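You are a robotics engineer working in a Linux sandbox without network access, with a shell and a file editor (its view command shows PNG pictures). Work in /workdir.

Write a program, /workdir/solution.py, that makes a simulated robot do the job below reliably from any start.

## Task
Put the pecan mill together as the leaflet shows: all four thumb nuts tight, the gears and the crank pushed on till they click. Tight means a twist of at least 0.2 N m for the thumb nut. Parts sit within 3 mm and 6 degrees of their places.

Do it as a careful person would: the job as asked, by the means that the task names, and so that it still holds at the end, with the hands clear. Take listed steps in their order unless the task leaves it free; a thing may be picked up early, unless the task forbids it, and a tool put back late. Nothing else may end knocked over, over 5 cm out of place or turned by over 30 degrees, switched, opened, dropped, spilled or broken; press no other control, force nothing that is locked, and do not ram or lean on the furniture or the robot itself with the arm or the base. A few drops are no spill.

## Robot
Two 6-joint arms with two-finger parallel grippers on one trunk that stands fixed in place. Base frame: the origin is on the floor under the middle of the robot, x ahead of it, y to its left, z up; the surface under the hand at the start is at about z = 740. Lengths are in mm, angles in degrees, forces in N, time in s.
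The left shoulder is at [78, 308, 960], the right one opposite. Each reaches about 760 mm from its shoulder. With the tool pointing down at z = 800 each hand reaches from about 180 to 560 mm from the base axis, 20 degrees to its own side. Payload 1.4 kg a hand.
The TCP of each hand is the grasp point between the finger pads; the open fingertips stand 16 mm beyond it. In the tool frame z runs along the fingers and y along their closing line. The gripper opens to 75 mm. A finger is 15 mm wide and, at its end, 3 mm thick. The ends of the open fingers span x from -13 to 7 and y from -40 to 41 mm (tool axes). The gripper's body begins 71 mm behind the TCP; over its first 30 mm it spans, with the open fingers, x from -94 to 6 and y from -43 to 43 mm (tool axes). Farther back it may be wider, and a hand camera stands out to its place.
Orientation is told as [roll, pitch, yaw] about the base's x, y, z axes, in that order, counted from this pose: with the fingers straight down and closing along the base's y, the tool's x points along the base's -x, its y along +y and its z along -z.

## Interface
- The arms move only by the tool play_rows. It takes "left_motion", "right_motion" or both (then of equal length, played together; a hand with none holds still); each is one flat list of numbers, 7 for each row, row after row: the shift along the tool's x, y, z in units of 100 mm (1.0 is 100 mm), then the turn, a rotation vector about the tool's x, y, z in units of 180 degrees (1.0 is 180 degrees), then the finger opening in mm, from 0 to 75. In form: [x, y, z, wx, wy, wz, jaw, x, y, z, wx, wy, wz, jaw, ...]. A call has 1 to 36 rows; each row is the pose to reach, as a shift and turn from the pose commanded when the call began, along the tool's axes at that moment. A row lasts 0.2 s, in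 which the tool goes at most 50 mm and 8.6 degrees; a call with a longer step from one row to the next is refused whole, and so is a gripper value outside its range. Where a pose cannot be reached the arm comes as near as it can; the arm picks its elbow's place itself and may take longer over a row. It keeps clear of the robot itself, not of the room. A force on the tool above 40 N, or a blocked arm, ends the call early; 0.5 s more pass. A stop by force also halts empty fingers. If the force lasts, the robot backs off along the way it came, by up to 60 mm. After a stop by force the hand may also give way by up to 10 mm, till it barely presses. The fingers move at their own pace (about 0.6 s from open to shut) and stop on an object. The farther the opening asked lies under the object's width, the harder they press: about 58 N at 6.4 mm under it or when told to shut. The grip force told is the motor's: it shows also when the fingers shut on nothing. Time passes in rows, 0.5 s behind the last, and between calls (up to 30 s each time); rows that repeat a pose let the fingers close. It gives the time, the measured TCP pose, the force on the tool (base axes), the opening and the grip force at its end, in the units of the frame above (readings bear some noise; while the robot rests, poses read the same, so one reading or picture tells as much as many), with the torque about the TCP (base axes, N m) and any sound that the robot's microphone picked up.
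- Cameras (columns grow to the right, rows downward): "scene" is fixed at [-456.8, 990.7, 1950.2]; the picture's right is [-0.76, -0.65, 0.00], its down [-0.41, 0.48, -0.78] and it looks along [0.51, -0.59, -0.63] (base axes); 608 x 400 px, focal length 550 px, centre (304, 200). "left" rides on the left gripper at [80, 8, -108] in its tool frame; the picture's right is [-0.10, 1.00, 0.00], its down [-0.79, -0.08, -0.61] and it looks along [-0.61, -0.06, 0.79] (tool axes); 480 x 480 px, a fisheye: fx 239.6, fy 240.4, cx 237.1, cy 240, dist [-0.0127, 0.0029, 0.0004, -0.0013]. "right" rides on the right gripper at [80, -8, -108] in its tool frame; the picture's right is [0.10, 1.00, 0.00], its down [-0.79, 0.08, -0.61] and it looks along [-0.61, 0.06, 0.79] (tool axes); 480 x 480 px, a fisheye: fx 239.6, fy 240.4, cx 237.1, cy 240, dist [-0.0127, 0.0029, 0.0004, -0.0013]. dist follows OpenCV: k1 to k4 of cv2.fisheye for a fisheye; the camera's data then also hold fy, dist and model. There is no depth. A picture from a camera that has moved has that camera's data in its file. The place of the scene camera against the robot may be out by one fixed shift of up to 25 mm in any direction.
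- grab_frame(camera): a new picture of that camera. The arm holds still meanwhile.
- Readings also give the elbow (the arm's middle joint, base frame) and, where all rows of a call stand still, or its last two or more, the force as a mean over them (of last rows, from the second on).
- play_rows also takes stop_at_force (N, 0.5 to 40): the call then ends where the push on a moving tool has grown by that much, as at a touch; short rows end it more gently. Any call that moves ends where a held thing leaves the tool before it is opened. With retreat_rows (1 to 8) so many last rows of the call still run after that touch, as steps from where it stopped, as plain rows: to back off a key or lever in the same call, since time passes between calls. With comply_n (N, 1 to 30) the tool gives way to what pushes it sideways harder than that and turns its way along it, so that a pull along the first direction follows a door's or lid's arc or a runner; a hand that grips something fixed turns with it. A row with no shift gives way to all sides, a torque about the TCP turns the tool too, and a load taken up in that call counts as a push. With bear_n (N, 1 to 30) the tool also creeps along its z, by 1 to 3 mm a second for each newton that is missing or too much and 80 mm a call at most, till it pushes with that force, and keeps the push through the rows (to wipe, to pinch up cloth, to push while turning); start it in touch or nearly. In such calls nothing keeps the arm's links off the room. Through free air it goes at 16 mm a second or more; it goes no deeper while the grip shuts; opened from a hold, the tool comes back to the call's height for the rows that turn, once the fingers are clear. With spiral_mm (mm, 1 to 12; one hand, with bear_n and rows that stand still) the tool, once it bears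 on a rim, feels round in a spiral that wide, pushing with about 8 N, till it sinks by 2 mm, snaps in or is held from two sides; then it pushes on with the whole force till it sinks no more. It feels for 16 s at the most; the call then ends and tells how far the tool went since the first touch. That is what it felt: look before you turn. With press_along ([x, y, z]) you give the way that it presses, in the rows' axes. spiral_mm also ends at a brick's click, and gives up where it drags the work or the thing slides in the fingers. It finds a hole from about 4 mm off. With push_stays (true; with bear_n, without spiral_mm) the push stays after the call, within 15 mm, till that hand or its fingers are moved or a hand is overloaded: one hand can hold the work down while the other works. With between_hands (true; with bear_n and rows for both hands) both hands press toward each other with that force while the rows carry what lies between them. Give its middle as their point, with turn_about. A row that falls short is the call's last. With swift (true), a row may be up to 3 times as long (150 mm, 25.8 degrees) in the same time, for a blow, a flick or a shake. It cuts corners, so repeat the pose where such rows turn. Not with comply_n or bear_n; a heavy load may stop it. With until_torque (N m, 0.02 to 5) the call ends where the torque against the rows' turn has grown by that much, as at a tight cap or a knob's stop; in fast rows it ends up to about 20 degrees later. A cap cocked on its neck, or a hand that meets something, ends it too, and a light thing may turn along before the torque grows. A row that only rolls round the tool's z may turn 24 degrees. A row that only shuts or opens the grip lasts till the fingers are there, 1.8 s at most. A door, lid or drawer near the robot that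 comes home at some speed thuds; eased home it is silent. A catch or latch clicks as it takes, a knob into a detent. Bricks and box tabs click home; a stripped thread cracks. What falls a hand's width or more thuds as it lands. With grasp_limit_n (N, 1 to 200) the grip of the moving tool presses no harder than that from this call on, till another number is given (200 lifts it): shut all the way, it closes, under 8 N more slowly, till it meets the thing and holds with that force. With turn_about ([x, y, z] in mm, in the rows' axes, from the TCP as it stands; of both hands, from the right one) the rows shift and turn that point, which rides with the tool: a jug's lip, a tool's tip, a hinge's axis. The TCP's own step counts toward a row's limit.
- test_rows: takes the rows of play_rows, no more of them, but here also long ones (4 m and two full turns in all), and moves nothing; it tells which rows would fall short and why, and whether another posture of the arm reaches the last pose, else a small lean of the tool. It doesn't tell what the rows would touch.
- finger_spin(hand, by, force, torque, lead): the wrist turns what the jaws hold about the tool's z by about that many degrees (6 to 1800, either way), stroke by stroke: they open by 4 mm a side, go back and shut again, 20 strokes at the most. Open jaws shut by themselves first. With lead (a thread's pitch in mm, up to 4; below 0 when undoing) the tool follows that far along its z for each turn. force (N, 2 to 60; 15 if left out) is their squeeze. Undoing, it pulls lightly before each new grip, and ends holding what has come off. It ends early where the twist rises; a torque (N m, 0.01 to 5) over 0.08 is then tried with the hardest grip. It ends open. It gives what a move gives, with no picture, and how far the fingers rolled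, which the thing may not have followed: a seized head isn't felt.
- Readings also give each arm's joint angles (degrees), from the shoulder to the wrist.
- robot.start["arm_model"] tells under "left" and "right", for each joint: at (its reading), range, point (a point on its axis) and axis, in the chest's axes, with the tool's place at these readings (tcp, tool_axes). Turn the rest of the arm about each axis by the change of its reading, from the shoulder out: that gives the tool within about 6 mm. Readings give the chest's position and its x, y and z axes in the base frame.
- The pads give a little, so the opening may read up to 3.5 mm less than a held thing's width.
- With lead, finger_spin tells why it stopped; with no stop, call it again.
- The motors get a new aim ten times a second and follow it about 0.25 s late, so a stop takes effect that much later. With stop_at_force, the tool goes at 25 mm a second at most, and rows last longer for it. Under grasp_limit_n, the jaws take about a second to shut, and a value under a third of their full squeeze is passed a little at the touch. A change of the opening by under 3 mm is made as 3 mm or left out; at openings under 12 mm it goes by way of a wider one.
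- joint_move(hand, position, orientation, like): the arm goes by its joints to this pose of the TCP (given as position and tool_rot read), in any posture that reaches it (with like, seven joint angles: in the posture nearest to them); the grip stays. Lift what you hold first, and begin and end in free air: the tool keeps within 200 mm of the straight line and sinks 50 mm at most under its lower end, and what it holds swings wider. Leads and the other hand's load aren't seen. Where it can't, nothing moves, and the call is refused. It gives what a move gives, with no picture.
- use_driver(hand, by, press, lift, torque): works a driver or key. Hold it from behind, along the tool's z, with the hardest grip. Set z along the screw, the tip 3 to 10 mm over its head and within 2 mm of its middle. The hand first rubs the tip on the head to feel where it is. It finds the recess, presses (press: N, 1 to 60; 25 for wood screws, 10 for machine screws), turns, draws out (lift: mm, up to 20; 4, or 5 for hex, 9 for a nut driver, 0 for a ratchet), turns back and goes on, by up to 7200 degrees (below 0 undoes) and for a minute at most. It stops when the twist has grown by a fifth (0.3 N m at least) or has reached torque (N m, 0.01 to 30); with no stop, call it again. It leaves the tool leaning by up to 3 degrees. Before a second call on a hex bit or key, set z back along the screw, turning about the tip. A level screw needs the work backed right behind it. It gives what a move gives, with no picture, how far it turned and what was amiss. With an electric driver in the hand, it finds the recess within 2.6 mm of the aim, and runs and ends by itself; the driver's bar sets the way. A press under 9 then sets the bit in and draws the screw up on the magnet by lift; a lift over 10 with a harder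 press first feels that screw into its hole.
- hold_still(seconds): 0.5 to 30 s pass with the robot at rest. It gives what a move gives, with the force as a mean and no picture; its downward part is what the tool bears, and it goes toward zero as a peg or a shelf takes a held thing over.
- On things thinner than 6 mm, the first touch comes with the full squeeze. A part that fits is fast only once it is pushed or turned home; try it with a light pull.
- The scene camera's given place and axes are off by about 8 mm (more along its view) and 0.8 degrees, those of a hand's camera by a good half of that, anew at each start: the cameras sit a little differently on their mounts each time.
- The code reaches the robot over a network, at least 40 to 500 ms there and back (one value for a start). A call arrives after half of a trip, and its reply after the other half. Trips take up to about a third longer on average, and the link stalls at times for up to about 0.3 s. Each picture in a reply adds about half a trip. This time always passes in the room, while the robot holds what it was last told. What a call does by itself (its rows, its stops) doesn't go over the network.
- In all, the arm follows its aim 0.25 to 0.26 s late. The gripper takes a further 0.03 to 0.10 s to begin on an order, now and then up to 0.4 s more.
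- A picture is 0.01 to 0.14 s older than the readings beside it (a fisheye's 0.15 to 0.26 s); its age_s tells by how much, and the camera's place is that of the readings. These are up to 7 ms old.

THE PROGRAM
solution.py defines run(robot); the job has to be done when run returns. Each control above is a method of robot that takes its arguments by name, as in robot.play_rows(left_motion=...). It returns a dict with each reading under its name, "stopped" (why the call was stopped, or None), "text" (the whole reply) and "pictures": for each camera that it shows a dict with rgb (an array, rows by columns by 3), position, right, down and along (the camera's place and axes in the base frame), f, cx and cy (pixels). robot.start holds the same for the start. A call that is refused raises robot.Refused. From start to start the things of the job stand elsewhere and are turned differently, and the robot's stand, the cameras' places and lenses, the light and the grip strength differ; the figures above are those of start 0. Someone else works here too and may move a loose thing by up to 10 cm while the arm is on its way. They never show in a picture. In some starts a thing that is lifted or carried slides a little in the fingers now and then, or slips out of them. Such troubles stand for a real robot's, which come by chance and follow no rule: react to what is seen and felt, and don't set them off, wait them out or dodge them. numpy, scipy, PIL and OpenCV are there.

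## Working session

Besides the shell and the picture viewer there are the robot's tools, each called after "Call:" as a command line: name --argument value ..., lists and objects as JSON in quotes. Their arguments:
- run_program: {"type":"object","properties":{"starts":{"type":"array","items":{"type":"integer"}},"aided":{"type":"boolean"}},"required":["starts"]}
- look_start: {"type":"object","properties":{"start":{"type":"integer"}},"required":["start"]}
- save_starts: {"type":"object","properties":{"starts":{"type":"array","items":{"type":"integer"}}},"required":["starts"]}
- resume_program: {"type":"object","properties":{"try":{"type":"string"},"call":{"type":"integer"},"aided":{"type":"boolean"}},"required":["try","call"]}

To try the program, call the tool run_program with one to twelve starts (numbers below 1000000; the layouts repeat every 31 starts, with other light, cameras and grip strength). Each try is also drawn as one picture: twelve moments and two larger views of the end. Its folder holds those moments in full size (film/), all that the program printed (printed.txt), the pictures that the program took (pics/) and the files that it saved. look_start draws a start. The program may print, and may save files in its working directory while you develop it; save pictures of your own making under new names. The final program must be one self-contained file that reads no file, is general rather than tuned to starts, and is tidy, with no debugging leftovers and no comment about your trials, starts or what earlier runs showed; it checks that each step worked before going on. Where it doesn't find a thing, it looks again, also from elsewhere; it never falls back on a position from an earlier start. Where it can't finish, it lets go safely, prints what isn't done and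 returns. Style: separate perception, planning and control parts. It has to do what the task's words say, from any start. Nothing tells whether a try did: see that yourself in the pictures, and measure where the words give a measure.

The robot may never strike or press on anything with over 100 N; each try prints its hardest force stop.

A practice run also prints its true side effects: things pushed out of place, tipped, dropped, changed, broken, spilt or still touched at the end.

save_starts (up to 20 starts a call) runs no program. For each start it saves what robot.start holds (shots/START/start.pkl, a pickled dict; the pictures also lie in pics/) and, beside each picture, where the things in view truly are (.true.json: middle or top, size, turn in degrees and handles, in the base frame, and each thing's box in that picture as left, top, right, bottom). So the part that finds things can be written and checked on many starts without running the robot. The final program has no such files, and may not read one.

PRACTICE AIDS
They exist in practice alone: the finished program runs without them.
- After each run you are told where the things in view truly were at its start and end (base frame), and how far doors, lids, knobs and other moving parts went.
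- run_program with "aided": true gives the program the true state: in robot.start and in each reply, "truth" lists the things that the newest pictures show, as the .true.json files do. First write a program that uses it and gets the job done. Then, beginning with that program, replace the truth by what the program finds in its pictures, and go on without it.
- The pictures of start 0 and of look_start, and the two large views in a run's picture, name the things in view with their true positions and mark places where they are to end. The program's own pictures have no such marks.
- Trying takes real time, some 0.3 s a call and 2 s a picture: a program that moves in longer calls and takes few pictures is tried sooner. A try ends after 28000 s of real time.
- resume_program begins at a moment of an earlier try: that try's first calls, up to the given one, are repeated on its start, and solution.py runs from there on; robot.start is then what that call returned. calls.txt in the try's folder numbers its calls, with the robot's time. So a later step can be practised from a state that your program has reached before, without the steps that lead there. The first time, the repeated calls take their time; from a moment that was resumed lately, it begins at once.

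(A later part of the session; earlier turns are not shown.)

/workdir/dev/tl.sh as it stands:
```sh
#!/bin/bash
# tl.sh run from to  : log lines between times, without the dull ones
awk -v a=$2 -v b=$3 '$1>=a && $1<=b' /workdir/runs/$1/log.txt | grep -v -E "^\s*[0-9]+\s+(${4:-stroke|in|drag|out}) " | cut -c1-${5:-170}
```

Call:
run_program --starts '[143,144,145,146,147,148,149,150,151,152,153,154]' --aided true

```text
start 143: the program ran to its end; ended at 5204 s after 1850 calls; force stops 0; side effects: none; picture: runs/043_start143/film.png
truly, at the start (base frame, mm): mill frame middle [539.0, 117.0, 824.0], turned -92.0 degrees; catch box middle [473.0, 297.0, 762.0], turned 0.0 degrees; white bearing middle [600.0, 489.0, 752.0], turned 115.0 degrees; blue bearing middle [471.0, 581.0, 757.0], turned 137.0 degrees; white bearing middle [347.0, 133.0, 752.0], turned 146.0 degrees; blue bearing middle [725.0, 467.0, 757.0], turned -37.0 degrees; black roller middle [689.0, 339.0, 769.0], turned -85.0 degrees; silver roller middle [687.0, 271.0, 769.0], turned -85.0 degrees; hopper middle [589.0, -111.0, 770.0], turned -97.0 degrees; finger guard middle [498.0, -379.0, 762.0], turned 142.0 degrees; hopper lid middle [638.0, -282.0, 758.0], turned -113.0 degrees; black gear middle [387.0, -376.0, 750.0], turned -106.0 degrees; brass gear middle [412.0, -294.0, 750.0], turned 136.0 degrees; crank middle [385.0, -16.0, 751.0], turned 29.0 degrees; thumb nut middle [405.0, 194.0, 748.0], turned 178.0 degrees; thumb nut middle [378.0, -117.0, 748.0], turned -9.0 degrees
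truly, at the end (base frame, mm): mill frame middle [472.0, -131.0, 824.0], turned -58.0 degrees; blue bearing middle [513.0, -104.0, 872.0], turned 122.0 degrees; white bearing middle [513.0, -104.0, 842.0], turned -58.0 degrees; black roller middle [459.0, -116.0, 854.0], turned 123.0 degrees; hopper middle [476.0, -129.0, 920.0], turned 122.0 degrees; finger guard middle [476.0, -128.0, 917.0], turned -148.0 degrees; hopper lid middle [638.0, -282.0, 758.0], turned -113.0 degrees; thumb nut middle [473.0, -42.0, 903.0], turned -70.0 degrees; thumb nut middle [399.0, -89.0, 903.0], turned 30.0 degrees; thumb nut middle [553.0, -167.0, 903.0], turned -21.0 degrees; leaflet middle [843.0, -160.0, 873.0], turned -82.0 degrees; tasting dish middle [610.0, -543.0, 749.0], turned -90.0 degrees; tasting dish middle [510.0, -539.0, 749.0], turned -90.0 degrees; bearing rack middle [455.0, 415.0, 747.0], turned -90.0 degrees; tasting dish middle [410.0, -535.0, 749.0], turned -90.0 degrees; tasting dish middle [610.0, -638.0, 749.0], turned -90.0 degrees
DEVSTOP

start 144: the program ran to its end; ended at 3935 s after 1669 calls; force stops 1, the hardest at 40 N; side effects: none; picture: runs/043_start144/film.png
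truly, at the start (base frame, mm): mill frame middle [420.0, 42.0, 824.0], turned -83.0 degrees; catch box middle [260.0, 185.0, 762.0], turned 28.0 degrees; white bearing middle [269.0, 34.0, 752.0], turned -130.0 degrees; blue bearing middle [264.0, 399.0, 757.0], turned -31.0 degrees; white bearing middle [349.0, 217.0, 752.0], turned -88.0 degrees; blue bearing middle [371.0, 407.0, 757.0], turned -51.0 degrees; black roller middle [592.0, 256.0, 769.0], turned -81.0 degrees; silver roller middle [594.0, 188.0, 769.0], turned -81.0 degrees; hopper middle [518.0, -221.0, 770.0], turned -100.0 degrees; finger guard middle [262.0, -486.0, 762.0], turned -163.0 degrees; hopper lid middle [462.0, -488.0, 758.0], turned -70.0 degrees; black gear middle [377.0, -173.0, 750.0], turned -148.0 degrees; brass gear middle [251.0, -323.0, 750.0], turned 143.0 degrees; crank middle [269.0, -398.0, 751.0], turned -125.0 degrees; thumb nut middle [582.0, 7.0, 748.0], turned -17.0 degrees; thumb nut middle [313.0, -152.0, 748.0], turned 150.0 degrees
truly, at the end (base frame, mm): mill frame middle [465.0, 67.0, 824.0], turned -88.0 degrees; catch box middle [446.0, 65.0, 770.0], turned -88.0 degrees; white bearing middle [427.0, 66.0, 842.0], turned -89.0 degrees; blue bearing middle [426.0, 66.0, 872.0], turned -89.0 degrees; hopper middle [471.0, 68.0, 920.0], turned -89.0 degrees; finger guard middle [472.0, 67.0, 917.0], turned -178.0 degrees; hopper lid middle [472.0, 68.0, 961.0], turned 2.0 degrees; black gear middle [404.0, 85.0, 854.0], turned 92.0 degrees; brass gear middle [406.0, 46.0, 854.0], turned -84.0 degrees; crank middle [372.0, 43.0, 826.0], turned -88.0 degrees; thumb nut middle [512.0, 142.0, 903.0], turned 102.0 degrees; thumb nut middle [424.0, 140.0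, 903.0], turned 110.0 degrees; thumb nut middle [428.0, -8.0, 903.0], turned -39.0 degrees; end cap middle [310.0, 623.0, 757.0], turned -90.0 degrees; tasting dish middle [310.0, -635.0, 749.0], turned -90.0 degrees; tasting dish middle [410.0, -639.0, 749.0], turned -90.0 degrees
The mill is put together.

start 145: the program ran to its end; ended at 2893 s after 1071 calls; force stops 0; side effects: none; picture: runs/043_start145/film.png
truly, at the start (base frame, mm): mill frame middle [320.0, 100.0, 824.0], turned 2.0 degrees; catch box middle [292.0, 299.0, 762.0], turned 97.0 degrees; white bearing middle [420.0, 275.0, 752.0], turned -107.0 degrees; blue bearing middle [591.0, 150.0, 757.0], turned -24.0 degrees; white bearing middle [443.0, 518.0, 752.0], turned 75.0 degrees; blue bearing middle [573.0, 464.0, 757.0], turned -32.0 degrees; black roller middle [554.0, 365.0, 769.0], turned -88.0 degrees; silver roller middle [548.0, 297.0, 769.0], turned -88.0 degrees; hopper middle [498.0, -100.0, 770.0], turned -74.0 degrees; finger guard middle [272.0, -324.0, 762.0], turned -147.0 degrees; hopper lid middle [369.0, -361.0, 758.0], turned -176.0 degrees; black gear middle [329.0, -95.0, 750.0], turned 156.0 degrees; brass gear middle [322.0, -188.0, 750.0], turned 37.0 degrees; crank middle [507.0, -359.0, 751.0], turned -23.0 degrees; thumb nut middle [563.0, -262.0, 748.0], turned -52.0 degrees; thumb nut middle [265.0, -23.0, 748.0], turned 36.0 degrees
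truly, at the end (base frame, mm): mill frame middle [350.0, 125.0, 824.0], turned 1.0 degrees; catch box middle [351.0, 107.0, 770.0], turned 1.0 degrees; blue bearing middle [351.0, 86.0, 872.0], turned 1.0 degrees; white bearing middle [350.0, 175.0, 842.0], turned 1.0 degrees; blue bearing middle [350.0, 175.0, 872.0], turned 1.0 degrees; black roller middle [330.0, 122.0, 854.0], turned 0.0 degrees; silver roller middle [371.0, 114.0, 854.0], turned -179.0 degrees; hopper middle [349.0, 130.0, 920.0], turned 1.0 degrees; finger guard middle [349.0, 131.0, 917.0], turned 1.0 degrees; hopper lid middle [349.0, 131.0, 961.0], turned -179.0 degrees; black gear middle [331.0, 65.0, 854.0], turned 0.0 degrees; brass gear middle [372.0, 66.0, 854.0], turned -179.0 degrees; crank middle [373.0, 32.0, 826.0], turned 1.0 degrees; thumb nut middle [276.0, 85.0, 903.0], turned -39.0 degrees; thumb nut middle [275.0, 173.0, 903.0], turned -139.0 degrees; thumb nut middle [424.0, 87.0, 903.0], turned 120.0 degrees
The mill is put together.

start 146: the program ran to its end; ended at 5206 s after 2245 calls; force stops 0; side effects: none; picture: runs/043_start146/film.png
truly, at the start (base frame, mm): mill frame middle [481.0, 148.0, 824.0], turned 5.0 degrees; catch box middle [494.0, 323.0, 762.0], turned -110.0 degrees; white bearing middle [511.0, 600.0, 752.0], turned -137.0 degrees; blue bearing middle [759.0, 515.0, 757.0], turned 87.0 degrees; white bearing middle [409.0, 407.0, 752.0], turned -171.0 degrees; blue bearing middle [396.0, 503.0, 757.0], turned -119.0 degrees; black roller middle [718.0, 382.0, 769.0], turned -106.0 degrees; silver roller middle [691.0, 319.0, 769.0], turned -106.0 degrees; hopper middle [688.0, -7.0, 770.0], turned -91.0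 degrees; finger guard middle [455.0, -112.0, 762.0], turned -166.0 degrees; hopper lid middle [555.0, -192.0, 758.0], turned -77.0 degrees; black gear middle [445.0, -216.0, 750.0], turned 108.0 degrees; brass gear middle [535.0, -320.0, 750.0], turned -85.0 degrees; crank middle [463.0, -12.0, 751.0], turned 105.0 degrees; thumb nut middle [654.0, -179.0, 748.0], turned -154.0 degrees; thumb nut middle [746.0, -153.0, 748.0], turned 62.0 degrees
truly, at the end (base frame, mm): mill frame middle [446.0, 239.0, 824.0], turned -2.0 degrees; catch box middle [608.0, 579.0, 762.0], turned -79.0 degrees; white bearing middle [445.0, 200.0, 842.0], turned 178.0 degrees; blue bearing middle [759.0, 515.0, 757.0], turned 87.0 degrees; white bearing middle [448.0, 288.0, 842.0], turned 178.0 degrees; blue bearing middle [472.0, 388.0, 745.0], turned -158.0 degrees; black roller middle [466.0, 234.0, 855.0], turned -3.0 degrees; silver roller middle [426.0, 228.0, 854.0], turned -2.0 degrees; hopper middle [688.0, -7.0, 770.0], turned -91.0 degrees; finger guard middle [455.0, -112.0, 762.0], turned -166.0 degrees; hopper lid middle [555.0, -192.0, 758.0], turned -77.0 degrees; black gear middle [445.0, -216.0, 750.0], turned 108.0 degrees; brass gear middle [535.0, -320.0, 750.0], turned -85.0 degrees; crank middle [463.0, -12.0, 751.0], turned 105.0 degrees; thumb nut middle [654.0, -179.0, 748.0], turned -154.0 degrees; thumb nut middle [746.0, -153.0, 748.0], turned 62.0 degrees
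solution.py:888: RuntimeWarning: invalid value encountered in divide
  weights = (inside / inside.sum() - beside / beside.sum()) / len(coats)
FAILED putting the catch box in the catch box is not to be found
FAILED sliding the catch box home the catch box is not to be found
DEVSTOP

start 147: the program ran to its end; ended at 4615 s after 1818 calls; force stops 0; side effects: none; picture: runs/043_start147/film.png
truly, at the start (base frame, mm): mill frame middle [447.0, 0.0, 824.0], turned -99.0 degrees; catch box middle [292.0, 204.0, 762.0], turned -96.0 degrees; white bearing middle [314.0, 454.0, 752.0], turned 170.0 degrees; blue bearing middle [249.0, 55.0, 757.0], turned 110.0 degrees; white bearing middle [602.0, 320.0, 752.0], turned 106.0 degrees; blue bearing middle [482.0, 263.0, 757.0], turned -73.0 degrees; black roller middle [671.0, 129.0, 769.0], turned -125.0 degrees; silver roller middle [625.0, 79.0, 769.0], turned -125.0 degrees; hopper middle [476.0, -264.0, 770.0], turned 96.0 degrees; finger guard middle [289.0, -383.0, 762.0], turned -2.0 degrees; hopper lid middle [554.0, -475.0, 758.0], turned -145.0 degrees; black gear middle [393.0, 187.0, 750.0], turned -14.0 degrees; brass gear middle [355.0, -255.0, 750.0], turned 65.0 degrees; crank middle [277.0, -86.0, 751.0], turned 54.0 degrees; thumb nut middle [593.0, -96.0, 748.0], turned -47.0 degrees; thumb nut middle [333.0, -194.0, 748.0], turned 74.0 degrees
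truly, at the end (base frame, mm): mill frame middle [407.0, 53.0, 824.0], turned -136.0 degrees; catch box middle [395.0, 66.0, 770.0], turned -136.0 degrees; white bearing middle [380.0, 81.0, 842.0], turned -136.0 degrees; blue bearing middle [380.0, 81.0, 872.0], turned 44.0 degrees; blue bearing middle [442.0, 17.0, 872.0], turned 44.0 degrees; hopper middle [409.0, 49.0, 920.0], turned 44.0 degrees; finger guard middle [408.0, 50.0, 917.0], turned 134.0 degrees; hopper lid middle [409.0, 50.0, 961.0], turned -46.0 degrees; black gear middle [381.0, 110.0, 854.0], turned -136.0 degrees; brass gear middle [352.0, 82.0, 854.0], turned 44.0 degrees; crank middle [329.0, 107.0, 826.0], turned -136.0 degrees; thumb nut middle [327.0, 29.0, 903.0], turned -42.0 degrees; thumb nut middle [494.0, 69.0, 903.0], turned 24.0 degrees; thumb nut middle [433.0, 132.0, 903.0], turned -2.0 degrees; thumb nut middle [388.0, -34.0, 903.0], turned 137.0 degrees; end cap middle [310.0, 623.0, 757.0], turned -90.0 degrees
The mill is put together.

start 148: the program ran to its end; ended at 4336 s after 1660 calls; force stops 0; side effects: none; picture: runs/043_start148/film.png
truly, at the start (base frame, mm): mill frame middle [572.0, 85.0, 824.0], turned -7.0 degrees; catch box middle [366.0, 182.0, 762.0], turned 134.0 degrees; white bearing middle [527.0, 256.0, 752.0], turned 162.0 degrees; blue bearing middle [544.0, 326.0, 757.0], turned -6.0 degrees; white bearing middle [390.0, 305.0, 752.0], turned 72.0 degrees; blue bearing middle [620.0, 210.0, 757.0], turned -155.0 degrees; black roller middle [700.0, 360.0, 769.0], turned -95.0 degrees; silver roller middle [686.0, 293.0, 769.0], turned -95.0 degrees; hopper middle [600.0, -105.0, 770.0], turned -90.0 degrees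; finger guard middle [483.0, -161.0, 762.0], turned -157.0 degrees; hopper lid middle [611.0, -310.0, 758.0], turned 166.0 degrees; black gear middle [381.0, -171.0, 750.0], turned 133.0 degrees; brass gear middle [429.0, -319.0, 750.0], turned -10.0 degrees; crank middle [466.0, -88.0, 751.0], turned 56.0 degrees; thumb nut middle [428.0, 63.0, 748.0], turned 101.0 degrees; thumb nut middle [470.0, -248.0, 748.0], turned -32.0 degrees
truly, at the end (base frame, mm): mill frame middle [434.0, 196.0, 824.0], turned -14.0 degrees; catch box middle [430.0, 178.0, 770.0], turned -14.0 degrees; hopper middle [436.0, 202.0, 920.0], turned -14.0 degrees; hopper lid middle [437.0, 202.0, 961.0], turned 166.0 degrees; black gear middle [399.0, 144.0, 854.0], turned 166.0 degrees; brass gear middle [438.0, 134.0, 854.0], turned -15.0 degrees; crank middle [431.0, 100.0, 826.0], turned -15.0 degrees; thumb nut middle [517.0, 225.0, 903.0], turned 67.0 degrees; thumb nut middle [495.0, 140.0, 903.0], turned -73.0 degrees; thumb nut middle [374.0, 262.0, 903.0], turned -179.0 degrees; thumb nut middle [352.0, 177.0, 903.0], turned -169.0 degrees; tasting dish middle [410.0, -535.0, 749.0], turned -90.0 degrees; bearing rack middle [455.0, 415.0, 747.0], turned -90.0 degrees; tasting dish middle [410.0, -630.0, 749.0], turned -90.0 degrees; tasting dish middle [510.0, -539.0, 749.0], turned -90.0 degrees; tasting dish middle [510.0, -634.0, 749.0], turned -90.0 degrees
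The mill is put together.

start 149: the program ran to its end; ended at 2854 s after 1171 calls; force stops 0; side effects: none; picture: runs/043_start149/film.png
truly, at the start (base frame, mm): mill frame middle [433.0, 32.0, 824.0], turned -75.0 degrees; catch box middle [409.0, 216.0, 762.0], turned -101.0 degrees; white bearing middle [276.0, 40.0, 752.0], turned 96.0 degrees; blue bearing middle [369.0, 494.0, 757.0], turned -87.0 degrees; white bearing middle [432.0, 453.0, 752.0], turned -161.0 degrees; blue bearing middle [281.0, 307.0, 757.0], turned 82.0 degrees; black roller middle [571.0, 315.0, 769.0], turned -90.0 degrees; silver roller middle [563.0, 247.0, 769.0], turned -90.0 degrees; hopper middle [636.0, 102.0, 770.0], turned 115.0 degrees; finger guard middle [298.0, -330.0, 762.0], turned -14.0 degrees; hopper lid middle [488.0, -309.0, 758.0], turned 150.0 degrees; black gear middle [645.0, -90.0, 750.0], turned 133.0 degrees; brass gear middle [501.0, -130.0, 750.0], turned -145.0 degrees; crank middle [364.0, -214.0, 751.0], turned -8.0 degrees; thumb nut middle [435.0, -159.0, 748.0], turned -109.0 degrees; thumb nut middle [468.0, -465.0, 748.0], turned -109.0 degrees
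truly, at the end (base frame, mm): mill frame middle [460.0, 29.0, 824.0], turned -57.0 degrees; catch box middle [444.0, 20.0, 770.0], turned -57.0 degrees; hopper middle [464.0, 31.0, 920.0], turned 123.0 degrees; finger guard middle [464.0, 32.0, 917.0], turned 123.0 degrees; hopper lid middle [463.0, 31.0, 961.0], turned -147.0 degrees; black gear middle [398.0, 15.0, 854.0], turned -58.0 degrees; brass gear middle [420.0, -19.0, 854.0], turned -58.0 degrees; crank middle [390.0, -36.0, 826.0], turned -58.0 degrees; thumb nut middle [461.0, 118.0, 903.0], turned -157.0 degrees; thumb nut middle [387.0, 70.0, 903.0], turned -60.0 degrees; thumb nut middle [541.0, -6.0, 903.0], turned -164.0 degrees; thumb nut middle [467.0, -54.0, 903.0], turned -85.0 degrees; tasting dish middle [360.0, -585.0, 749.0], turned -90.0 degrees; end cap middle [360.0, 673.0, 757.0], turned -90.0 degrees; bearing rack middle [405.0, 365.0, 747.0], turned -90.0 degrees; tasting dish middle [360.0, -680.0, 749.0], turned -90.0 degrees
The mill is put together.

start 150: the program ran to its end; ended at 4334 s after 1536 calls; force stops 0; side effects: none; picture: runs/043_start150/film.png
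truly, at the start (base frame, mm): mill frame middle [655.0, 102.0, 824.0], turned 177.0 degrees; catch box middle [379.0, 236.0, 762.0], turned 146.0 degrees; white bearing middle [512.0, 252.0, 752.0], turned 97.0 degrees; blue bearing middle [705.0, 442.0, 757.0], turned -164.0 degrees; white bearing middle [341.0, 385.0, 752.0], turned 104.0 degrees; blue bearing middle [791.0, 319.0, 757.0], turned 12.0 degrees; black roller middle [627.0, 297.0, 769.0], turned -85.0 degrees; silver roller middle [625.0, 229.0, 769.0], turned -85.0 degrees; hopper middle [544.0, -207.0, 770.0], turned -97.0 degrees; finger guard middle [370.0, -96.0, 762.0], turned 16.0 degrees; hopper lid middle [601.0, -415.0, 758.0], turned -168.0 degrees; black gear middle [360.0, -204.0, 750.0], turned 33.0 degrees; brass gear middle [453.0, 126.0, 750.0], turned 8.0 degrees; crank middle [352.0, 53.0, 751.0], turned -65.0 degrees; thumb nut middle [462.0, -378.0, 748.0], turned 63.0 degrees; thumb nut middle [660.0, -269.0, 748.0], turned 76.0 degrees
truly, at the end (base frame, mm): mill frame middle [490.0, 74.0, 824.0], turned -74.0 degrees; catch box middle [473.0, 68.0, 770.0], turned -74.0 degrees; white bearing middle [453.0, 63.0, 842.0], turned -74.0 degrees; blue bearing middle [452.0, 63.0, 872.0], turned -74.0 degrees; black roller middle [482.0, 92.0, 854.0], turned -74.0 degrees; silver roller middle [484.0, 52.0, 854.0], turned -74.0 degrees; hopper middle [494.0, 76.0, 920.0], turned -74.0 degrees; finger guard middle [495.0, 77.0, 917.0], turned 16.0 degrees; hopper lid middle [494.0, 77.0, 961.0], turned -74.0 degrees; black gear middle [427.0, 77.0, 854.0], turned 106.0 degrees; brass gear middle [438.0, 38.0, 854.0], turned -73.0 degrees; crank middle [405.0, 29.0, 826.0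], turned -73.0 degrees; thumb nut middle [432.0, 134.0, 903.0], turned 2.0 degrees; thumb nut middle [558.0, 16.0, 903.0], turned 95.0 degrees; thumb nut middle [517.0, 158.0, 903.0], turned -118.0 degrees; thumb nut middle [473.0, -8.0, 903.0], turned 162.0 degrees
The mill is put together.

start 151: the program ran to its end; ended at 3515 s after 1250 calls; force stops 0; side effects: none; picture: runs/043_start151/film.png
truly, at the start (base frame, mm): mill frame middle [448.0, 64.0, 824.0], turned -91.0 degrees; catch box middle [290.0, 226.0, 762.0], turned -45.0 degrees; white bearing middle [220.0, 57.0, 752.0], turned -72.0 degrees; blue bearing middle [657.0, 382.0, 757.0], turned -77.0 degrees; white bearing middle [248.0, 434.0, 752.0], turned -90.0 degrees; blue bearing middle [604.0, 41.0, 757.0], turned -164.0 degrees; black roller middle [535.0, 305.0, 769.0], turned -87.0 degrees; silver roller middle [529.0, 237.0, 769.0], turned -87.0 degrees; hopper middle [460.0, -146.0, 770.0], turned -93.0 degrees; finger guard middle [305.0, -279.0, 762.0], turned 152.0 degrees; hopper lid middle [568.0, -315.0, 758.0], turned -49.0 degrees; black gear middle [275.0, 47.0, 750.0], turned 90.0 degrees; brass gear middle [297.0, 117.0, 750.0], turned -76.0 degrees; crank middle [294.0, -187.0, 751.0], turned -91.0 degrees; thumb nut middle [339.0, -103.0, 748.0], turned -96.0 degrees; thumb nut middle [266.0, -91.0, 748.0], turned 136.0 degrees
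truly, at the end (base frame, mm): mill frame middle [413.0, 112.0, 824.0], turned -134.0 degrees; catch box middle [400.0, 124.0, 770.0], turned -134.0 degrees; blue bearing middle [385.0, 139.0, 872.0], turned 46.0 degrees; white bearing middle [449.0, 77.0, 842.0], turned -134.0 degrees; blue bearing middle [449.0, 77.0, 872.0], turned -134.0 degrees; hopper middle [416.0, 108.0, 920.0], turned -134.0 degrees; finger guard middle [417.0, 108.0, 917.0], turned 136.0 degrees; hopper lid middle [416.0, 107.0, 961.0], turned 46.0 degrees; black gear middle [385.0, 168.0, 854.0], turned -134.0 degrees; brass gear middle [356.0, 139.0, 854.0], turned -135.0 degrees; crank middle [333.0, 163.0, 826.0], turned -134.0 degrees; thumb nut middle [500.0, 130.0, 903.0], turned 156.0 degrees; thumb nut middle [334.0, 86.0, 903.0], turned 88.0 degrees; thumb nut middle [397.0, 24.0, 903.0], turned -72.0 degrees; thumb nut middle [437.0, 192.0, 903.0], turned 27.0 degrees; tasting dish middle [310.0, -585.0, 749.0], turned -90.0 degrees
The mill is put together.

start 152: the program ran to its end; ended at 2995 s after 1139 calls; force stops 0; side effects: none; picture: runs/043_start152/film.png
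truly, at the start (base frame, mm): mill frame middle [454.0, 3.0, 824.0], turned -91.0 degrees; catch box middle [273.0, 127.0, 762.0], turned 6.0 degrees; white bearing middle [465.0, 313.0, 752.0], turned -129.0 degrees; blue bearing middle [269.0, 410.0, 757.0], turned 76.0 degrees; white bearing middle [280.0, 265.0, 758.0], turned -90.0 degrees; blue bearing middle [607.0, -29.0, 757.0], turned 135.0 degrees; black roller middle [471.0, 215.0, 769.0], turned -90.0 degrees; silver roller middle [463.0, 147.0, 769.0], turned -90.0 degrees; hopper middle [455.0, -232.0, 770.0], turned -91.0 degrees; finger guard middle [237.0, -489.0, 762.0], turned 124.0 degrees; hopper lid middle [390.0, -427.0, 758.0], turned 43.0 degrees; black gear middle [254.0, -117.0, 750.0], turned 52.0 degrees; brass gear middle [236.0, -236.0, 750.0], turned 139.0 degrees; crank middle [263.0, -364.0, 751.0], turned 158.0 degrees; thumb nut middle [352.0, 1.0, 748.0], turned 179.0 degrees; thumb nut middle [271.0, -6.0, 748.0], turned -37.0 degrees
truly, at the end (base frame, mm): mill frame middle [460.0, -181.0, 824.0], turned -59.0 degrees; catch box middle [444.0, -189.0, 770.0], turned -59.0 degrees; blue bearing middle [427.0, -201.0, 872.0], turned 121.0 degrees; hopper middle [464.0, -178.0, 920.0], turned -58.0 degrees; finger guard middle [465.0, -179.0, 917.0], turned -148.0 degrees; hopper lid middle [464.0, -178.0, 961.0], turned 32.0 degrees; black gear middle [400.0, -196.0, 854.0], turned -58.0 degrees; brass gear middle [420.0, -229.0, 854.0], turned 122.0 degrees; crank middle [390.0, -246.0, 826.0], turned -58.0 degrees; thumb nut middle [540.0, -219.0, 903.0], turned 125.0 degrees; thumb nut middle [389.0, -137.0, 903.0], turned 173.0 degrees; thumb nut middle [465.0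, -264.0, 903.0], turned 176.0 degrees; thumb nut middle [464.0, -92.0, 903.0], turned -11.0 degrees; end cap middle [260.0, 573.0, 757.0], turned -90.0 degrees; wing nut middle [260.0, 620.0, 758.0], turned 0.0 degrees; tasting dish middle [260.0, -685.0, 749.0], turned -90.0 degrees
The mill is put together.

start 153: the program ran to its end; ended at 2640 s after 1061 calls; force stops 0; side effects: none; picture: runs/043_start153/film.png
truly, at the start (base frame, mm): mill frame middle [465.0, 106.0, 824.0], turned -93.0 degrees; catch box middle [354.0, 274.0, 762.0], turned 80.0 degrees; white bearing middle [274.0, 510.0, 752.0], turned 170.0 degrees; blue bearing middle [314.0, 171.0, 757.0], turned 15.0 degrees; white bearing middle [347.0, 393.0, 758.0], turned -92.0 degrees; blue bearing middle [527.0, 496.0, 757.0], turned 88.0 degrees; black roller middle [621.0, 359.0, 769.0], turned -95.0 degrees; silver roller middle [607.0, 292.0, 769.0], turned -95.0 degrees; hopper middle [432.0, -145.0, 770.0], turned -92.0 degrees; finger guard middle [266.0, -314.0, 762.0], turned -161.0 degrees; hopper lid middle [412.0, -410.0, 758.0], turned 4.0 degrees; black gear middle [251.0, 45.0, 750.0], turned -77.0 degrees; brass gear middle [288.0, -128.0, 750.0], turned 42.0 degrees; crank middle [410.0, -297.0, 751.0], turned 145.0 degrees; thumb nut middle [603.0, 10.0, 748.0], turned -167.0 degrees; thumb nut middle [342.0, -298.0, 748.0], turned -38.0 degrees
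truly, at the end (base frame, mm): mill frame middle [468.0, 180.0, 824.0], turned -119.0 degrees; catch box middle [451.0, 189.0, 770.0], turned -119.0 degrees; white bearing middle [434.0, 200.0, 842.0], turned -119.0 degrees; blue bearing middle [435.0, 200.0, 872.0], turned 60.0 degrees; hopper middle [473.0, 177.0, 920.0], turned -119.0 degrees; finger guard middle [474.0, 177.0, 917.0], turned -29.0 degrees; hopper lid middle [474.0, 177.0, 961.0], turned 151.0 degrees; black gear middle [425.0, 229.0, 854.0], turned -120.0 degrees; brass gear middle [406.0, 192.0, 854.0], turned -119.0 degrees; crank middle [376.0, 208.0, 826.0], turned -119.0 degrees; thumb nut middle [398.0, 135.0, 903.0], turned 174.0 degrees; thumb nut middle [470.0, 264.0, 903.0], turned -63.0 degrees; thumb nut middle [547.0, 221.0, 903.0], turned 139.0 degrees; thumb nut middle [475.0, 92.0, 903.0], turned -165.0 degrees; tasting dish middle [310.0, -535.0, 749.0], turned -90.0 degrees; bearing rack middle [371.0, 392.0, 747.0], turned -92.0 degrees
The mill is put together.

start 154: the program ran to its end; ended at 3036 s after 1107 calls; force stops 0; side effects: none; picture: runs/043_start154/film.png
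truly, at the start (base frame, mm): mill frame middle [539.0, 85.0, 824.0], turned -76.0 degrees; catch box middle [331.0, 224.0, 762.0], turned -50.0 degrees; white bearing middle [309.0, 100.0, 752.0], turned -75.0 degrees; blue bearing middle [437.0, 364.0, 763.0], turned -90.0 degrees; white bearing middle [372.0, 514.0, 752.0], turned -48.0 degrees; blue bearing middle [472.0, 257.0, 757.0], turned 117.0 degrees; black roller middle [587.0, 337.0, 769.0], turned -86.0 degrees; silver roller middle [583.0, 269.0, 769.0], turned -86.0 degrees; hopper middle [505.0, -104.0, 770.0], turned 175.0 degrees; finger guard middle [355.0, -370.0, 762.0], turned -51.0 degrees; hopper lid middle [420.0, -234.0, 758.0], turned 80.0 degrees; black gear middle [353.0, -91.0, 750.0], turned -48.0 degrees; brass gear middle [367.0, -6.0, 750.0], turned -179.0 degrees; crank middle [536.0, -226.0, 751.0], turned -149.0 degrees; thumb nut middle [282.0, -110.0, 748.0], turned -40.0 degrees; thumb nut middle [526.0, -305.0, 748.0], turned 80.0 degrees
truly, at the end (base frame, mm): mill frame middle [423.0, 129.0, 824.0], turned -134.0 degrees; catch box middle [410.0, 141.0, 770.0], turned -134.0 degrees; white bearing middle [394.0, 155.0, 842.0], turned 46.0 degrees; blue bearing middle [394.0, 156.0, 872.0], turned 46.0 degrees; black roller middle [435.0, 145.0, 854.0], turned 46.0 degrees; hopper middle [426.0, 125.0, 920.0], turned -134.0 degrees; finger guard middle [426.0, 126.0, 917.0], turned -44.0 degrees; hopper lid middle [426.0, 125.0, 961.0], turned 45.0 degrees; black gear middle [393.0, 184.0, 854.0], turned 46.0 degrees; brass gear middle [365.0, 155.0, 854.0], turned -133.0 degrees; crank middle [342.0, 180.0, 826.0], turned -133.0 degrees; thumb nut middle [509.0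, 148.0, 903.0], turned -69.0 degrees; thumb nut middle [343.0, 102.0, 903.0], turned 67.0 degrees; thumb nut middle [407.0, 41.0, 903.0], turned -49.0 degrees; thumb nut middle [446.0, 209.0, 903.0], turned 100.0 degrees; tasting dish middle [360.0, -585.0, 749.0], turned -90.0 degrees
The mill is put together.
```

```bash
cd /workdir
for n in $(seq 143 154); do echo "=== $n $(grep -c TROUBLE runs/043_start$n/log.txt) $(tail -1 runs/043_start$n/log.txt)"; grep -E "TROUBLE|FAILED|UNSEEN|CRASH|refused" runs/043_start$n/log.txt | sed -E 's/; the commanded pose is now the measured one//; s/TROUBLE //; s/stopped in row [0-9]+ \([a-z]+ hand\): //; s/>follow>play//; s/put_in>//' | cut -c1-140 | head -24; done
```

```text
=== 143 6  5204 END cpu 301 MB 434
 1544 the left arm stopped: the held thing left the tool @insert>go>travel
 2136 the left arm stopped: the held thing left the tool @fetch>regrasp>hand_over>go>travel
 3170 the left arm stopped: the held thing left the tool @insert>go>travel
 4073 the black gear sits askew in the right hand @insert>take_aim>check_hold
 4222 the black gear sits askew in the right hand @insert>take_aim>check_hold
 4747 the hopper lid is not where it was @fetch>take>close_in
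=== 144 21  3935 END cpu 289 MB 423
  421 the left arm stopped: the force on the tool passed its limit at 40 N (the readings are from after the stop) @fetch>take>glide
  595 the fingers have missed the black roller @fetch>regrasp>hand_over>seize
  625 the fingers have missed the black roller @fetch>regrasp>hand_over>seize
  630 the black roller has slid in the fingers @fetch>regrasp>hand_over
  726 the fingers have missed the black roller @fetch>regrasp>hand_over>seize
  731 the black roller has slid in the fingers @fetch>regrasp>hand_over
  897 the fingers have missed the silver roller @fetch>regrasp>hand_over>seize
  981 the silver roller has slid in the fingers @insert>take_aim
 1096 the left arm stopped: the held thing left the tool @fetch>regrasp>lay_down>go>travel
 1629 the thumb nut lies a little elsewhere @fetch>take>close_in
 1633 the thumb nut lies a little elsewhere @fetch>take>close_in
 1806 the thumb nut does not come tight @screw_down
 1828 the thumb nut does not come tight @screw_down
 1959 the mill is not where it was @recover>stand_mill>drag>grasp_mill>look_at_mill
 2150 the thumb nut does not come tight @screw_down
 2179 the thumb nut does not come tight @screw_down
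 2258 the right arm stopped: the arm was blocked @recover>stand_mill>drag>lean>play
 3143 no hand reaches the black gear's place @fetch>make_way
 3283 the mill does not come to its place @recover>stand_mill
 3310 the right arm stopped: the held thing left the tool @fetch>regrasp>lay_down>go>travel
 3512 no hand reaches the brass gear's place @fetch>make_way
=== 145 4  2893 END cpu 87 MB 573
  238 the catch box is not where it was @fetch>take>close_in
 2481 the right arm stopped: the held thing left the tool @insert>go>travel
 2626 the right arm stopped: the held thing left the tool @insert>go>travel
 2791 the right arm stopped: the held thing left the tool @insert>go>travel
=== 146 26  5205 END cpu 507 MB 387
  304 the left arm stopped: the held thing left the tool @fetch>take>glide
  643 the catch box is not to be found @fetch
  814 the catch box is not to be found @fetch
  979 the catch box is not to be found @fetch
 1152 the catch box is not to be found @fetch
 1339 the catch box is not to be found @fetch
 1544 the catch box is not to be found @fetch
 1721 the catch box is not to be found @fetch
 1896 the catch box is not to be found @fetch
 2067 the catch box is not to be found @fetch
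 2226 the catch box is not to be found @fetch
 2388 the catch box is not to be found @fetch
 2388 FAILED putting the catch box in the catch box is not to be found
 2557 the catch box is not to be found @slide_box_home>fetch
 2738 the catch box is not to be found @slide_box_home>fetch
 2910 the catch box is not to be found @slide_box_home>fetch
 3092 the catch box is not to be found @slide_box_home>fetch
 3278 the catch box is not to be found @slide_box_home>fetch
 3447 the catch box is not to be found @slide_box_home>fetch
 3618 the catch box is not to be found @slide_box_home>fetch
 3779 the catch box is not to be found @slide_box_home>fetch
 3973 the catch box is not to be found @slide_box_home>fetch
 4140 the catch box is not to be found @slide_box_home>fetch
 4300 the catch box is not to be found @slide_box_home>fetch
=== 147 20  4615 END cpu 517 MB 524
  352 the catch box does not slide home @slide_box_home
  376 the catch box does not slide home @slide_box_home
  448 the fingers have missed the mill @recover>stand_mill>drag>grasp_mill
  451 the left hand finds no way @slide_box_home>go
  986 the blue bearing lies a little elsewhere @fetch>take>close_in
 1775 the right arm stopped: the arm was blocked (hand on something outside) @fetch>take>feel_down>glide
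 1850 the thumb nut lies a little elsewhere @fetch>take>close_in
 2519 the black gear is not where it was @fetch>take>close_in
 2672 the brass gear is not where it was @fetch>take>close_in
 2710 the brass gear is not where it was @fetch>take>close_in
 2927 no good grip on the brass gear is to be had @fetch
 3040 the right arm stopped: the held thing left the tool @recover>stand_mill>move_aside>take>glide
 3221 no good grip on the brass gear is to be had @fetch
 3379 the mill does not come to its place @recover>stand_mill
 3572 no good grip on the brass gear is to be had @fetch
 3649 the mill does not come to its place @recover>stand_mill
 3690 the brass gear is not where it was @fetch>take>close_in
 3940 no good grip on the brass gear is to be had @fetch
 4018 the mill does not come to its place @recover>stand_mill
 4302 the left arm stopped: the held thing left the tool @insert>go>travel
=== 148 5  4335 END cpu 134 MB 335
  755 the white bearing does not go in @insert
 1207 the white bearing does not go in @insert
 1568 the white bearing does not go in @insert
 2349 the blue bearing does not go in @insert
 2829 the thumb nut is not where it was @fetch>take>close_in
=== 149 7  2854 END cpu 97 MB 474
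  896 the thumb nut sits askew in the left hand @insert>take_aim>check_hold
 2203 the fingers have missed the black gear @fetch>take>seize
 2206 the black gear lies a little elsewhere @fetch>take>close_in
 2221 the black gear lies a little elsewhere @fetch>make_way>rake_in>close_in
 2293 the fingers have missed the black gear @fetch>take>seize
 2297 the black gear lies a little elsewhere @fetch>take>close_in
 2746 the hopper lid is not where it was @fetch>take>close_in
=== 150 4  4334 END cpu 141 MB 577
  370 the thumb nut sits askew in the right hand @stand_mill>move_aside>set_aside>lay_down>check_hold
 1807 the blue bearing does not go in @insert
 3448 the black gear sits askew in the right hand @insert>take_aim>check_hold
 4049 the crank does not click @press_home
=== 151 6  3515 END cpu 109 MB 464
  453 the catch box does not slide home @slide_box_home
  812 the blue bearing has slid in the fingers @insert>take_aim
 1838 the left arm stopped: the held thing left the tool @insert>go>travel
 2384 the thumb nut sits askew in the left hand @insert>take_aim>check_hold
 3136 the left arm stopped: the held thing left the tool @fetch>take>glide
 3204 the left arm stopped: the held thing left the tool @fetch>take>glide
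=== 152 2  2995 END cpu 80 MB 383
  784 the fingers have missed the silver roller @fetch>take>seize
 2756 the crank lies a little elsewhere @fetch>take>close_in
=== 153 1  2640 END cpu 89 MB 529
 2562 the hopper lid is not where it was @fetch>take>close_in
=== 154 2  3036 END cpu 88 MB 510
  421 the catch box does not slide home @slide_box_home
 1732 the thumb nut sits askew in the left hand @insert>take_aim>check_hold
```

```bash
cd /workdir && dev/tl.sh 043_start146 200 520 "stroke|drag" 200 | head -30; echo; dev/tl.sh 043_start147 300 470 "stroke|drag" 220; for r in 151:400:500 154:380:460; do IFS=: read a b c <<< $r; echo; dev/tl.sh 043_start$a $b $c "stroke|drag" 220 | grep -E "push|confirm|TROUBLE"; done
```

```text
  212   see catch box 1.08 [-0.5 3.9 0.6 0.7 0.2 0.2]
  214   see catch box 1.13 [0.1 0.0 -0.6 -0.6 0.1 0.0]
  222   shut [-0.4 -0.7 -0.8 -0.0 -0.0 -0.0] w 3.3
  224   held 0.77  [0.8 0.1 0.1 -0.0 -0.1 -0.1] w 3.3
  224 lay catch box [604.0 588.0 740.0]
  229   held 0.76  [0.8 0.2 0.4 -0.3 0.1 -0.2] w 3.3
  234   down [0.7 -1.5 1.0 -0.4 -0.2 0.0]
  246   mill left 0.6 [-1.7 -2.0 1.1 -0.4 0.2 -0.4]
  284   mill left 0.59 [1.9 -9.1 1.8 -0.2 -0.1 -1.2]
  284 shove [450.0 248.0] -2 2 []
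  284 STEP 2 putting the catch box in calls 117 cpu 55
  284 take catch box [604.0 588.0 740.0] 1 cost 1.5 jaw 17.2 z [0.8 0.1 -0.6]
  294   see catch box 1.29 [-1.2 -0.1 -0.4 -0.5 0.7 1.0]
  296   see catch box 1.11 [3.3 -0.6 -0.5 -0.1 -0.4 -0.6]
  301   shut [-0.8 0.7 -0.9 -0.1 0.1 0.1] w 3.3
  303   STOP left at [-26.0 61.1 61.9 8.1 77.9 -6.4] rows [-25.9 64.0 62.7 4.2 77.6 -6.2] [-25.9 60.3 60.8 8.9 77.6 -6.2] [stopped in row 8 (left hand): the held thing left the tool; the commanded pos
  304   anchor left [-0.0 0.3 0.2 0.6 -0.0 0.1] [0.0 0.4 0.2 0.3 -0.0 0.1]
  304 TROUBLE the left arm stopped: stopped in row 8 (left hand): the held thing left the tool; the commanded pose is now the measured one @put_in>fetch>take>glide>follow>play
  326 search 0 3 [] doubtful []
  348 search 1 9 [] doubtful []
  436 search 2 27 [] doubtful []
  465 search 3 33 [] doubtful []

  301   in 38.2 40.4 [-1.0 -0.0 0.5]
  302   in 32.4 34.2 [-0.4 -0.0 0.8]
  304   in 26.2 29.1 [0.2 -0.0 0.2]
  305   in 21.1 28.6 [1.3 -0.0 -0.6]
  311   probe 0 19.3 [-0.3 9.3 0.3]
  313   in 11.3 16.7 [-0.1 -0.0 -0.8]
  321   probe 0 6.4 [0.1 10.2 1.0]
  324   in -1.6 0.7 [0.0 -0.0 0.4]
  325   in -3 -2.6 [-0.3 0.0 1.3]
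  331   mill left 0.78 [-1.1 -3.2 2.2 0.1 -0.4 0.1]
  331   confirm catch box 1.13 [-1.1 2.4 -0.9 -3.3 -0.8 0.4] [TRUE [[-0.4 -60.6 30.0] 0 0 [748.0 792.0]]]
  331 STEP 3 sliding the catch box home calls 140 cpu 36
  331 push left [0.3 -0.7 -0.6] 1.2
  342   mill left 0.66 [-8.7 -0.1 1.9 1.2 0.3 3.2]
  342   confirm catch box 1.74 [-2.9 -42.4 2.4 1.9 0.4 -2.0] [TRUE [[-0.4 -60.6 30.0] 0 0 [748.0 792.0]]]
  352   mill left 0.69 [1.6 0.0 1.8 0.4 0.7 -2.2]
  352   confirm catch box 1.63 [-0.6 -4.5 -0.3 0.1 0.1 3.2] [TRUE [[1.0 -23.1 30.0] 2 0 [748.0 792.0]]]
  352   pushed 4.8 [-0.6 -4.5 -0.3 0.1 0.1 3.2]
  352 TROUBLE the catch box does not slide home @slide_box_home
  355 push left [0.4 -0.7 -0.6] 1.2
  366   mill left 0.56 [2.9 -0.8 -0.3 0.2 0.1 1.1]
  366   confirm catch box 1.79 [-0.5 -4.1 2.5 2.8 0.6 -1.2] [TRUE [[1.0 -23.1 30.0] 2 0 [748.0 792.0]]]
  376   mill left 0.66 [1.6 0.2 2.0 0.5 0.6 -2.4]
  376   confirm catch box 1.66 [-1.2 -3.6 -0.0 0.4 0.2 1.1] [TRUE [[0.3 -22.4 30.0] 0 0 [748.0 792.0]]]
  376   pushed 4.0 [-1.2 -3.6 -0.0 0.4 0.2 1.1]
  376 TROUBLE the catch box does not slide home @slide_box_home
  379 shove [390.0 75.0] -150 5 [black gear]
  379 take black gear [402.0 189.0 740.0] 1 cost 1.2 jaw 34 z [0.1 0.1 -1.0]
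  397   see black gear 1.03 [0.6 -2.6 -0.2 -0.0 0.1 -0.2]
  400   see black gear 1.02 [1.2 0.9 -0.1 -0.0 0.1 -0.2]
  404   touch 2.0 2.6 [-1.3 -0.1] [0.5 0.4 -0.8]
  406   see again 1.01 [0.1 -0.8 -0.0]
  413   shut [0.1 -1.0 -0.4 0.3 -0.0 0.4] w 19.1
  415   held 0.5  [0.3 0.2 -1.1 0.0 -0.0 -0.1] w 19.1
  415 lay black gear [532.0 168.0 740.0]
  425   held 0.51  [0.6 0.1 -0.8 -0.8 -1.0 0.3] w 19.1
  430   down [-0.3 0.2 0.3 -0.0 0.0 -0.1]
  442   mill left 0.75 [7.7 -6.3 0.1 -0.2 -0.3 -3.1]
  448 TROUBLE the fingers have missed the mill @recover>stand_mill>drag>grasp_mill
  451 push left [0.3 -0.7 -0.6] 1.2
  451 TROUBLE the left hand finds no way @slide_box_home>go
  454 push left [0.3 -0.7 -0.6] 1.2
  466   mill left 0.56 [-5.4 4.5 -0.3 0.0 -0.2 0.2]
  466   confirm catch box 1.79 [-1.9 -3.3 2.1 2.4 0.8 2.5] [TRUE [[0.3 -22.4 30.0] 0 0 [748.0 792.0]]]

  425   confirm catch box 1.17 [0.4 1.5 -0.4 -1.9 -0.1 2.3] [TRUE [[1.4 -62.0 30.0] 1 0 [748.0 792.0]]]
  425 push left [0.3 -0.7 -0.6] 1.2
  442   confirm catch box 1.73 [-0.3 -43.2 1.3 2.4 0.1 0.9] [TRUE [[1.4 -62.0 30.0] 1 0 [748.0 792.0]]]
  453   confirm catch box 1.62 [-0.7 -3.2 0.8 1.3 0.4 1.2] [TRUE [[1.4 -22.4 30.0] 0 0 [748.0 792.0]]]
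  453   pushed 3.7 [-0.7 -3.2 0.8 1.3 0.4 1.2]
  453 TROUBLE the catch box does not slide home @slide_box_home
  457 push left [0.3 -0.7 -0.6] 1.1
  459   confirm catch box 1.7 [-0.4 -3.2 2.8 2.8 0.6 1.1] [TRUE [[1.4 -22.4 30.0] 0 0 [748.0 792.0]]]
  470   confirm catch box 1.6 [-1.0 -0.8 0.0 0.7 0.1 0.8] [TRUE [[1.4 -22.4 30.0] 0 0 [748.0 792.0]]]
  470   pushed 1.2 [-1.0 -0.8 0.0 0.7 0.1 0.8]

  398   confirm catch box 1.13 [-0.7 5.2 -0.0 -0.6 0.0 -0.1] [TRUE [[-1.0 -59.1 30.0] 0 0 [748.0 792.0]]]
  398 push left [0.4 -0.7 -0.6] 1.1
  409   confirm catch box 1.49 [-0.6 -42.5 2.8 1.4 0.5 0.6] [TRUE [[-1.0 -59.1 30.0] 0 0 [748.0 792.0]]]
  421   confirm catch box 1.47 [-1.3 -3.6 -0.5 -0.3 0.2 0.7] [TRUE [[0.3 -24.5 30.0] 0 0 [748.0 792.0]]]
  421   pushed 4.0 [-1.3 -3.6 -0.5 -0.3 0.2 0.7]
  421 TROUBLE the catch box does not slide home @slide_box_home
  424 push left [0.4 -0.7 -0.6] 1.1
  426   confirm catch box 1.6 [-1.6 -3.8 0.5 -0.2 0.8 3.2] [TRUE [[0.3 -24.5 30.0] 0 0 [748.0 792.0]]]
  437   confirm catch box 1.55 [-1.8 -0.3 -1.7 -1.0 -0.3 -0.4] [TRUE [[0.4 -21.7 30.0] 0 0 [748.0 792.0]]]
  437   pushed 0.4 [-1.8 -0.3 -1.7 -1.0 -0.3 -0.4]
```

```bash
cd /workdir && for n in $(seq 143 154); do echo "$n: $(grep STEP runs/043_start$n/log.txt | awk '{if(NR>1) printf "%s:%d ", k, $1-t; t=$1; k=$3}')"; done; grep -h "pushed" runs/043_start*/log.txt | cut -c1-100
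```

```text
143: 0:357 1:427 2:79 3:36 4:64 5:240 6:119 7:110 8:83 9:860 10:57 11:93 12:224 13:99 14:279 15:275 16:247 17:139 18:245 19:385 20:135 21:113 22:73 
144: 0:140 1:109 2:58 3:22 4:77 5:138 6:299 7:175 8:59 9:204 10:51 11:67 12:218 13:144 14:696 15:72 16:236 17:147 18:231 19:369 20:206 21:92 22:61 
145: 0:159 1:65 2:107 3:23 4:71 5:72 6:152 7:95 8:73 9:64 10:51 11:76 12:224 13:126 14:239 15:63 16:233 17:67 18:259 19:105 20:132 21:139 22:174 
146: 0:182 1:102 2:2104 3:2080 4:72 5:88 6:152 7:314 
147: 0:139 1:76 2:116 3:146 4:100 5:92 6:115 7:74 8:75 9:107 10:53 11:79 12:271 13:75 14:237 15:164 16:229 17:112 18:244 19:151 20:1581 21:258 22:65 
148: 0:151 1:182 2:83 3:28 4:468 5:832 6:135 7:152 8:55 9:369 10:59 11:87 12:221 13:142 14:252 15:77 16:225 17:72 18:265 19:110 20:105 21:111 22:56 
149: 0:139 1:65 2:59 3:17 4:62 5:71 6:147 7:145 8:55 9:49 10:37 11:207 12:215 13:61 14:273 15:62 16:229 17:58 18:225 19:270 20:133 21:92 22:69 
150: 0:201 1:473 2:129 3:29 4:116 5:81 6:206 7:165 8:92 9:436 10:64 11:94 12:243 13:76 14:318 15:96 16:246 17:90 18:236 19:305 20:152 21:351 22:69 
151: 0:165 1:147 2:113 3:45 4:61 5:121 6:60 7:58 8:140 9:60 10:56 11:79 12:303 13:128 14:261 15:257 16:232 17:230 18:253 19:136 20:196 21:260 22:77 
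152: 0:149 1:212 2:109 3:18 4:103 5:97 6:65 7:98 8:73 9:95 10:64 11:77 12:228 13:69 14:370 15:74 16:237 17:80 18:236 19:124 20:118 21:172 22:72 
153: 0:140 1:121 2:67 3:25 4:71 5:52 6:133 7:128 8:65 9:52 10:41 11:59 12:245 13:61 14:250 15:72 16:227 17:64 18:239 19:104 20:116 21:132 22:88 
154: 0:152 1:189 2:57 3:39 4:72 5:69 6:104 7:148 8:55 9:54 10:71 11:84 12:286 13:69 14:243 15:268 16:232 17:68 18:248 19:108 20:140 21:140 22:83 
  899   pushed 0.5 [1.5 -0.1 2.0 1.2 -0.8 -1.7]
  329   pushed -3.6 [-1.0 0.3 0.7 0.1 -0.0 1.7]
  354   pushed -0.2 [0.2 -0.7 0.1 -1.3 1.0 -1.9]
  352   pushed 4.8 [-0.6 -4.5 -0.3 0.1 0.1 3.2]
  376   pushed 4.0 [-1.2 -3.6 -0.0 0.4 0.2 1.1]
  477   pushed 1.7 [-2.1 -1.3 -0.8 -0.1 0.1 0.8]
  444   pushed -0.8 [0.8 0.6 -1.1 0.8 0.7 -0.4]
  280   pushed -3.1 [-0.6 0.4 -2.5 0.4 0.1 -0.3]
  832   pushed -0.2 [0.2 0.3 1.1 0.9 0.1 1.5]
  453   pushed 3.7 [-0.7 -3.2 0.8 1.3 0.4 1.2]
  470   pushed 1.2 [-1.0 -0.8 0.0 0.7 0.1 0.8]
  488   pushed -2.2 [-1.2 0.5 -0.0 1.4 0.2 0.7]
  353   pushed 0.4 [0.1 -0.3 -0.2 -0.5 -0.3 -1.2]
  421   pushed 4.0 [-1.3 -3.6 -0.5 -0.3 0.2 0.7]
  437   pushed 0.4 [-1.8 -0.3 -1.7 -1.0 -0.3 -0.4]
```

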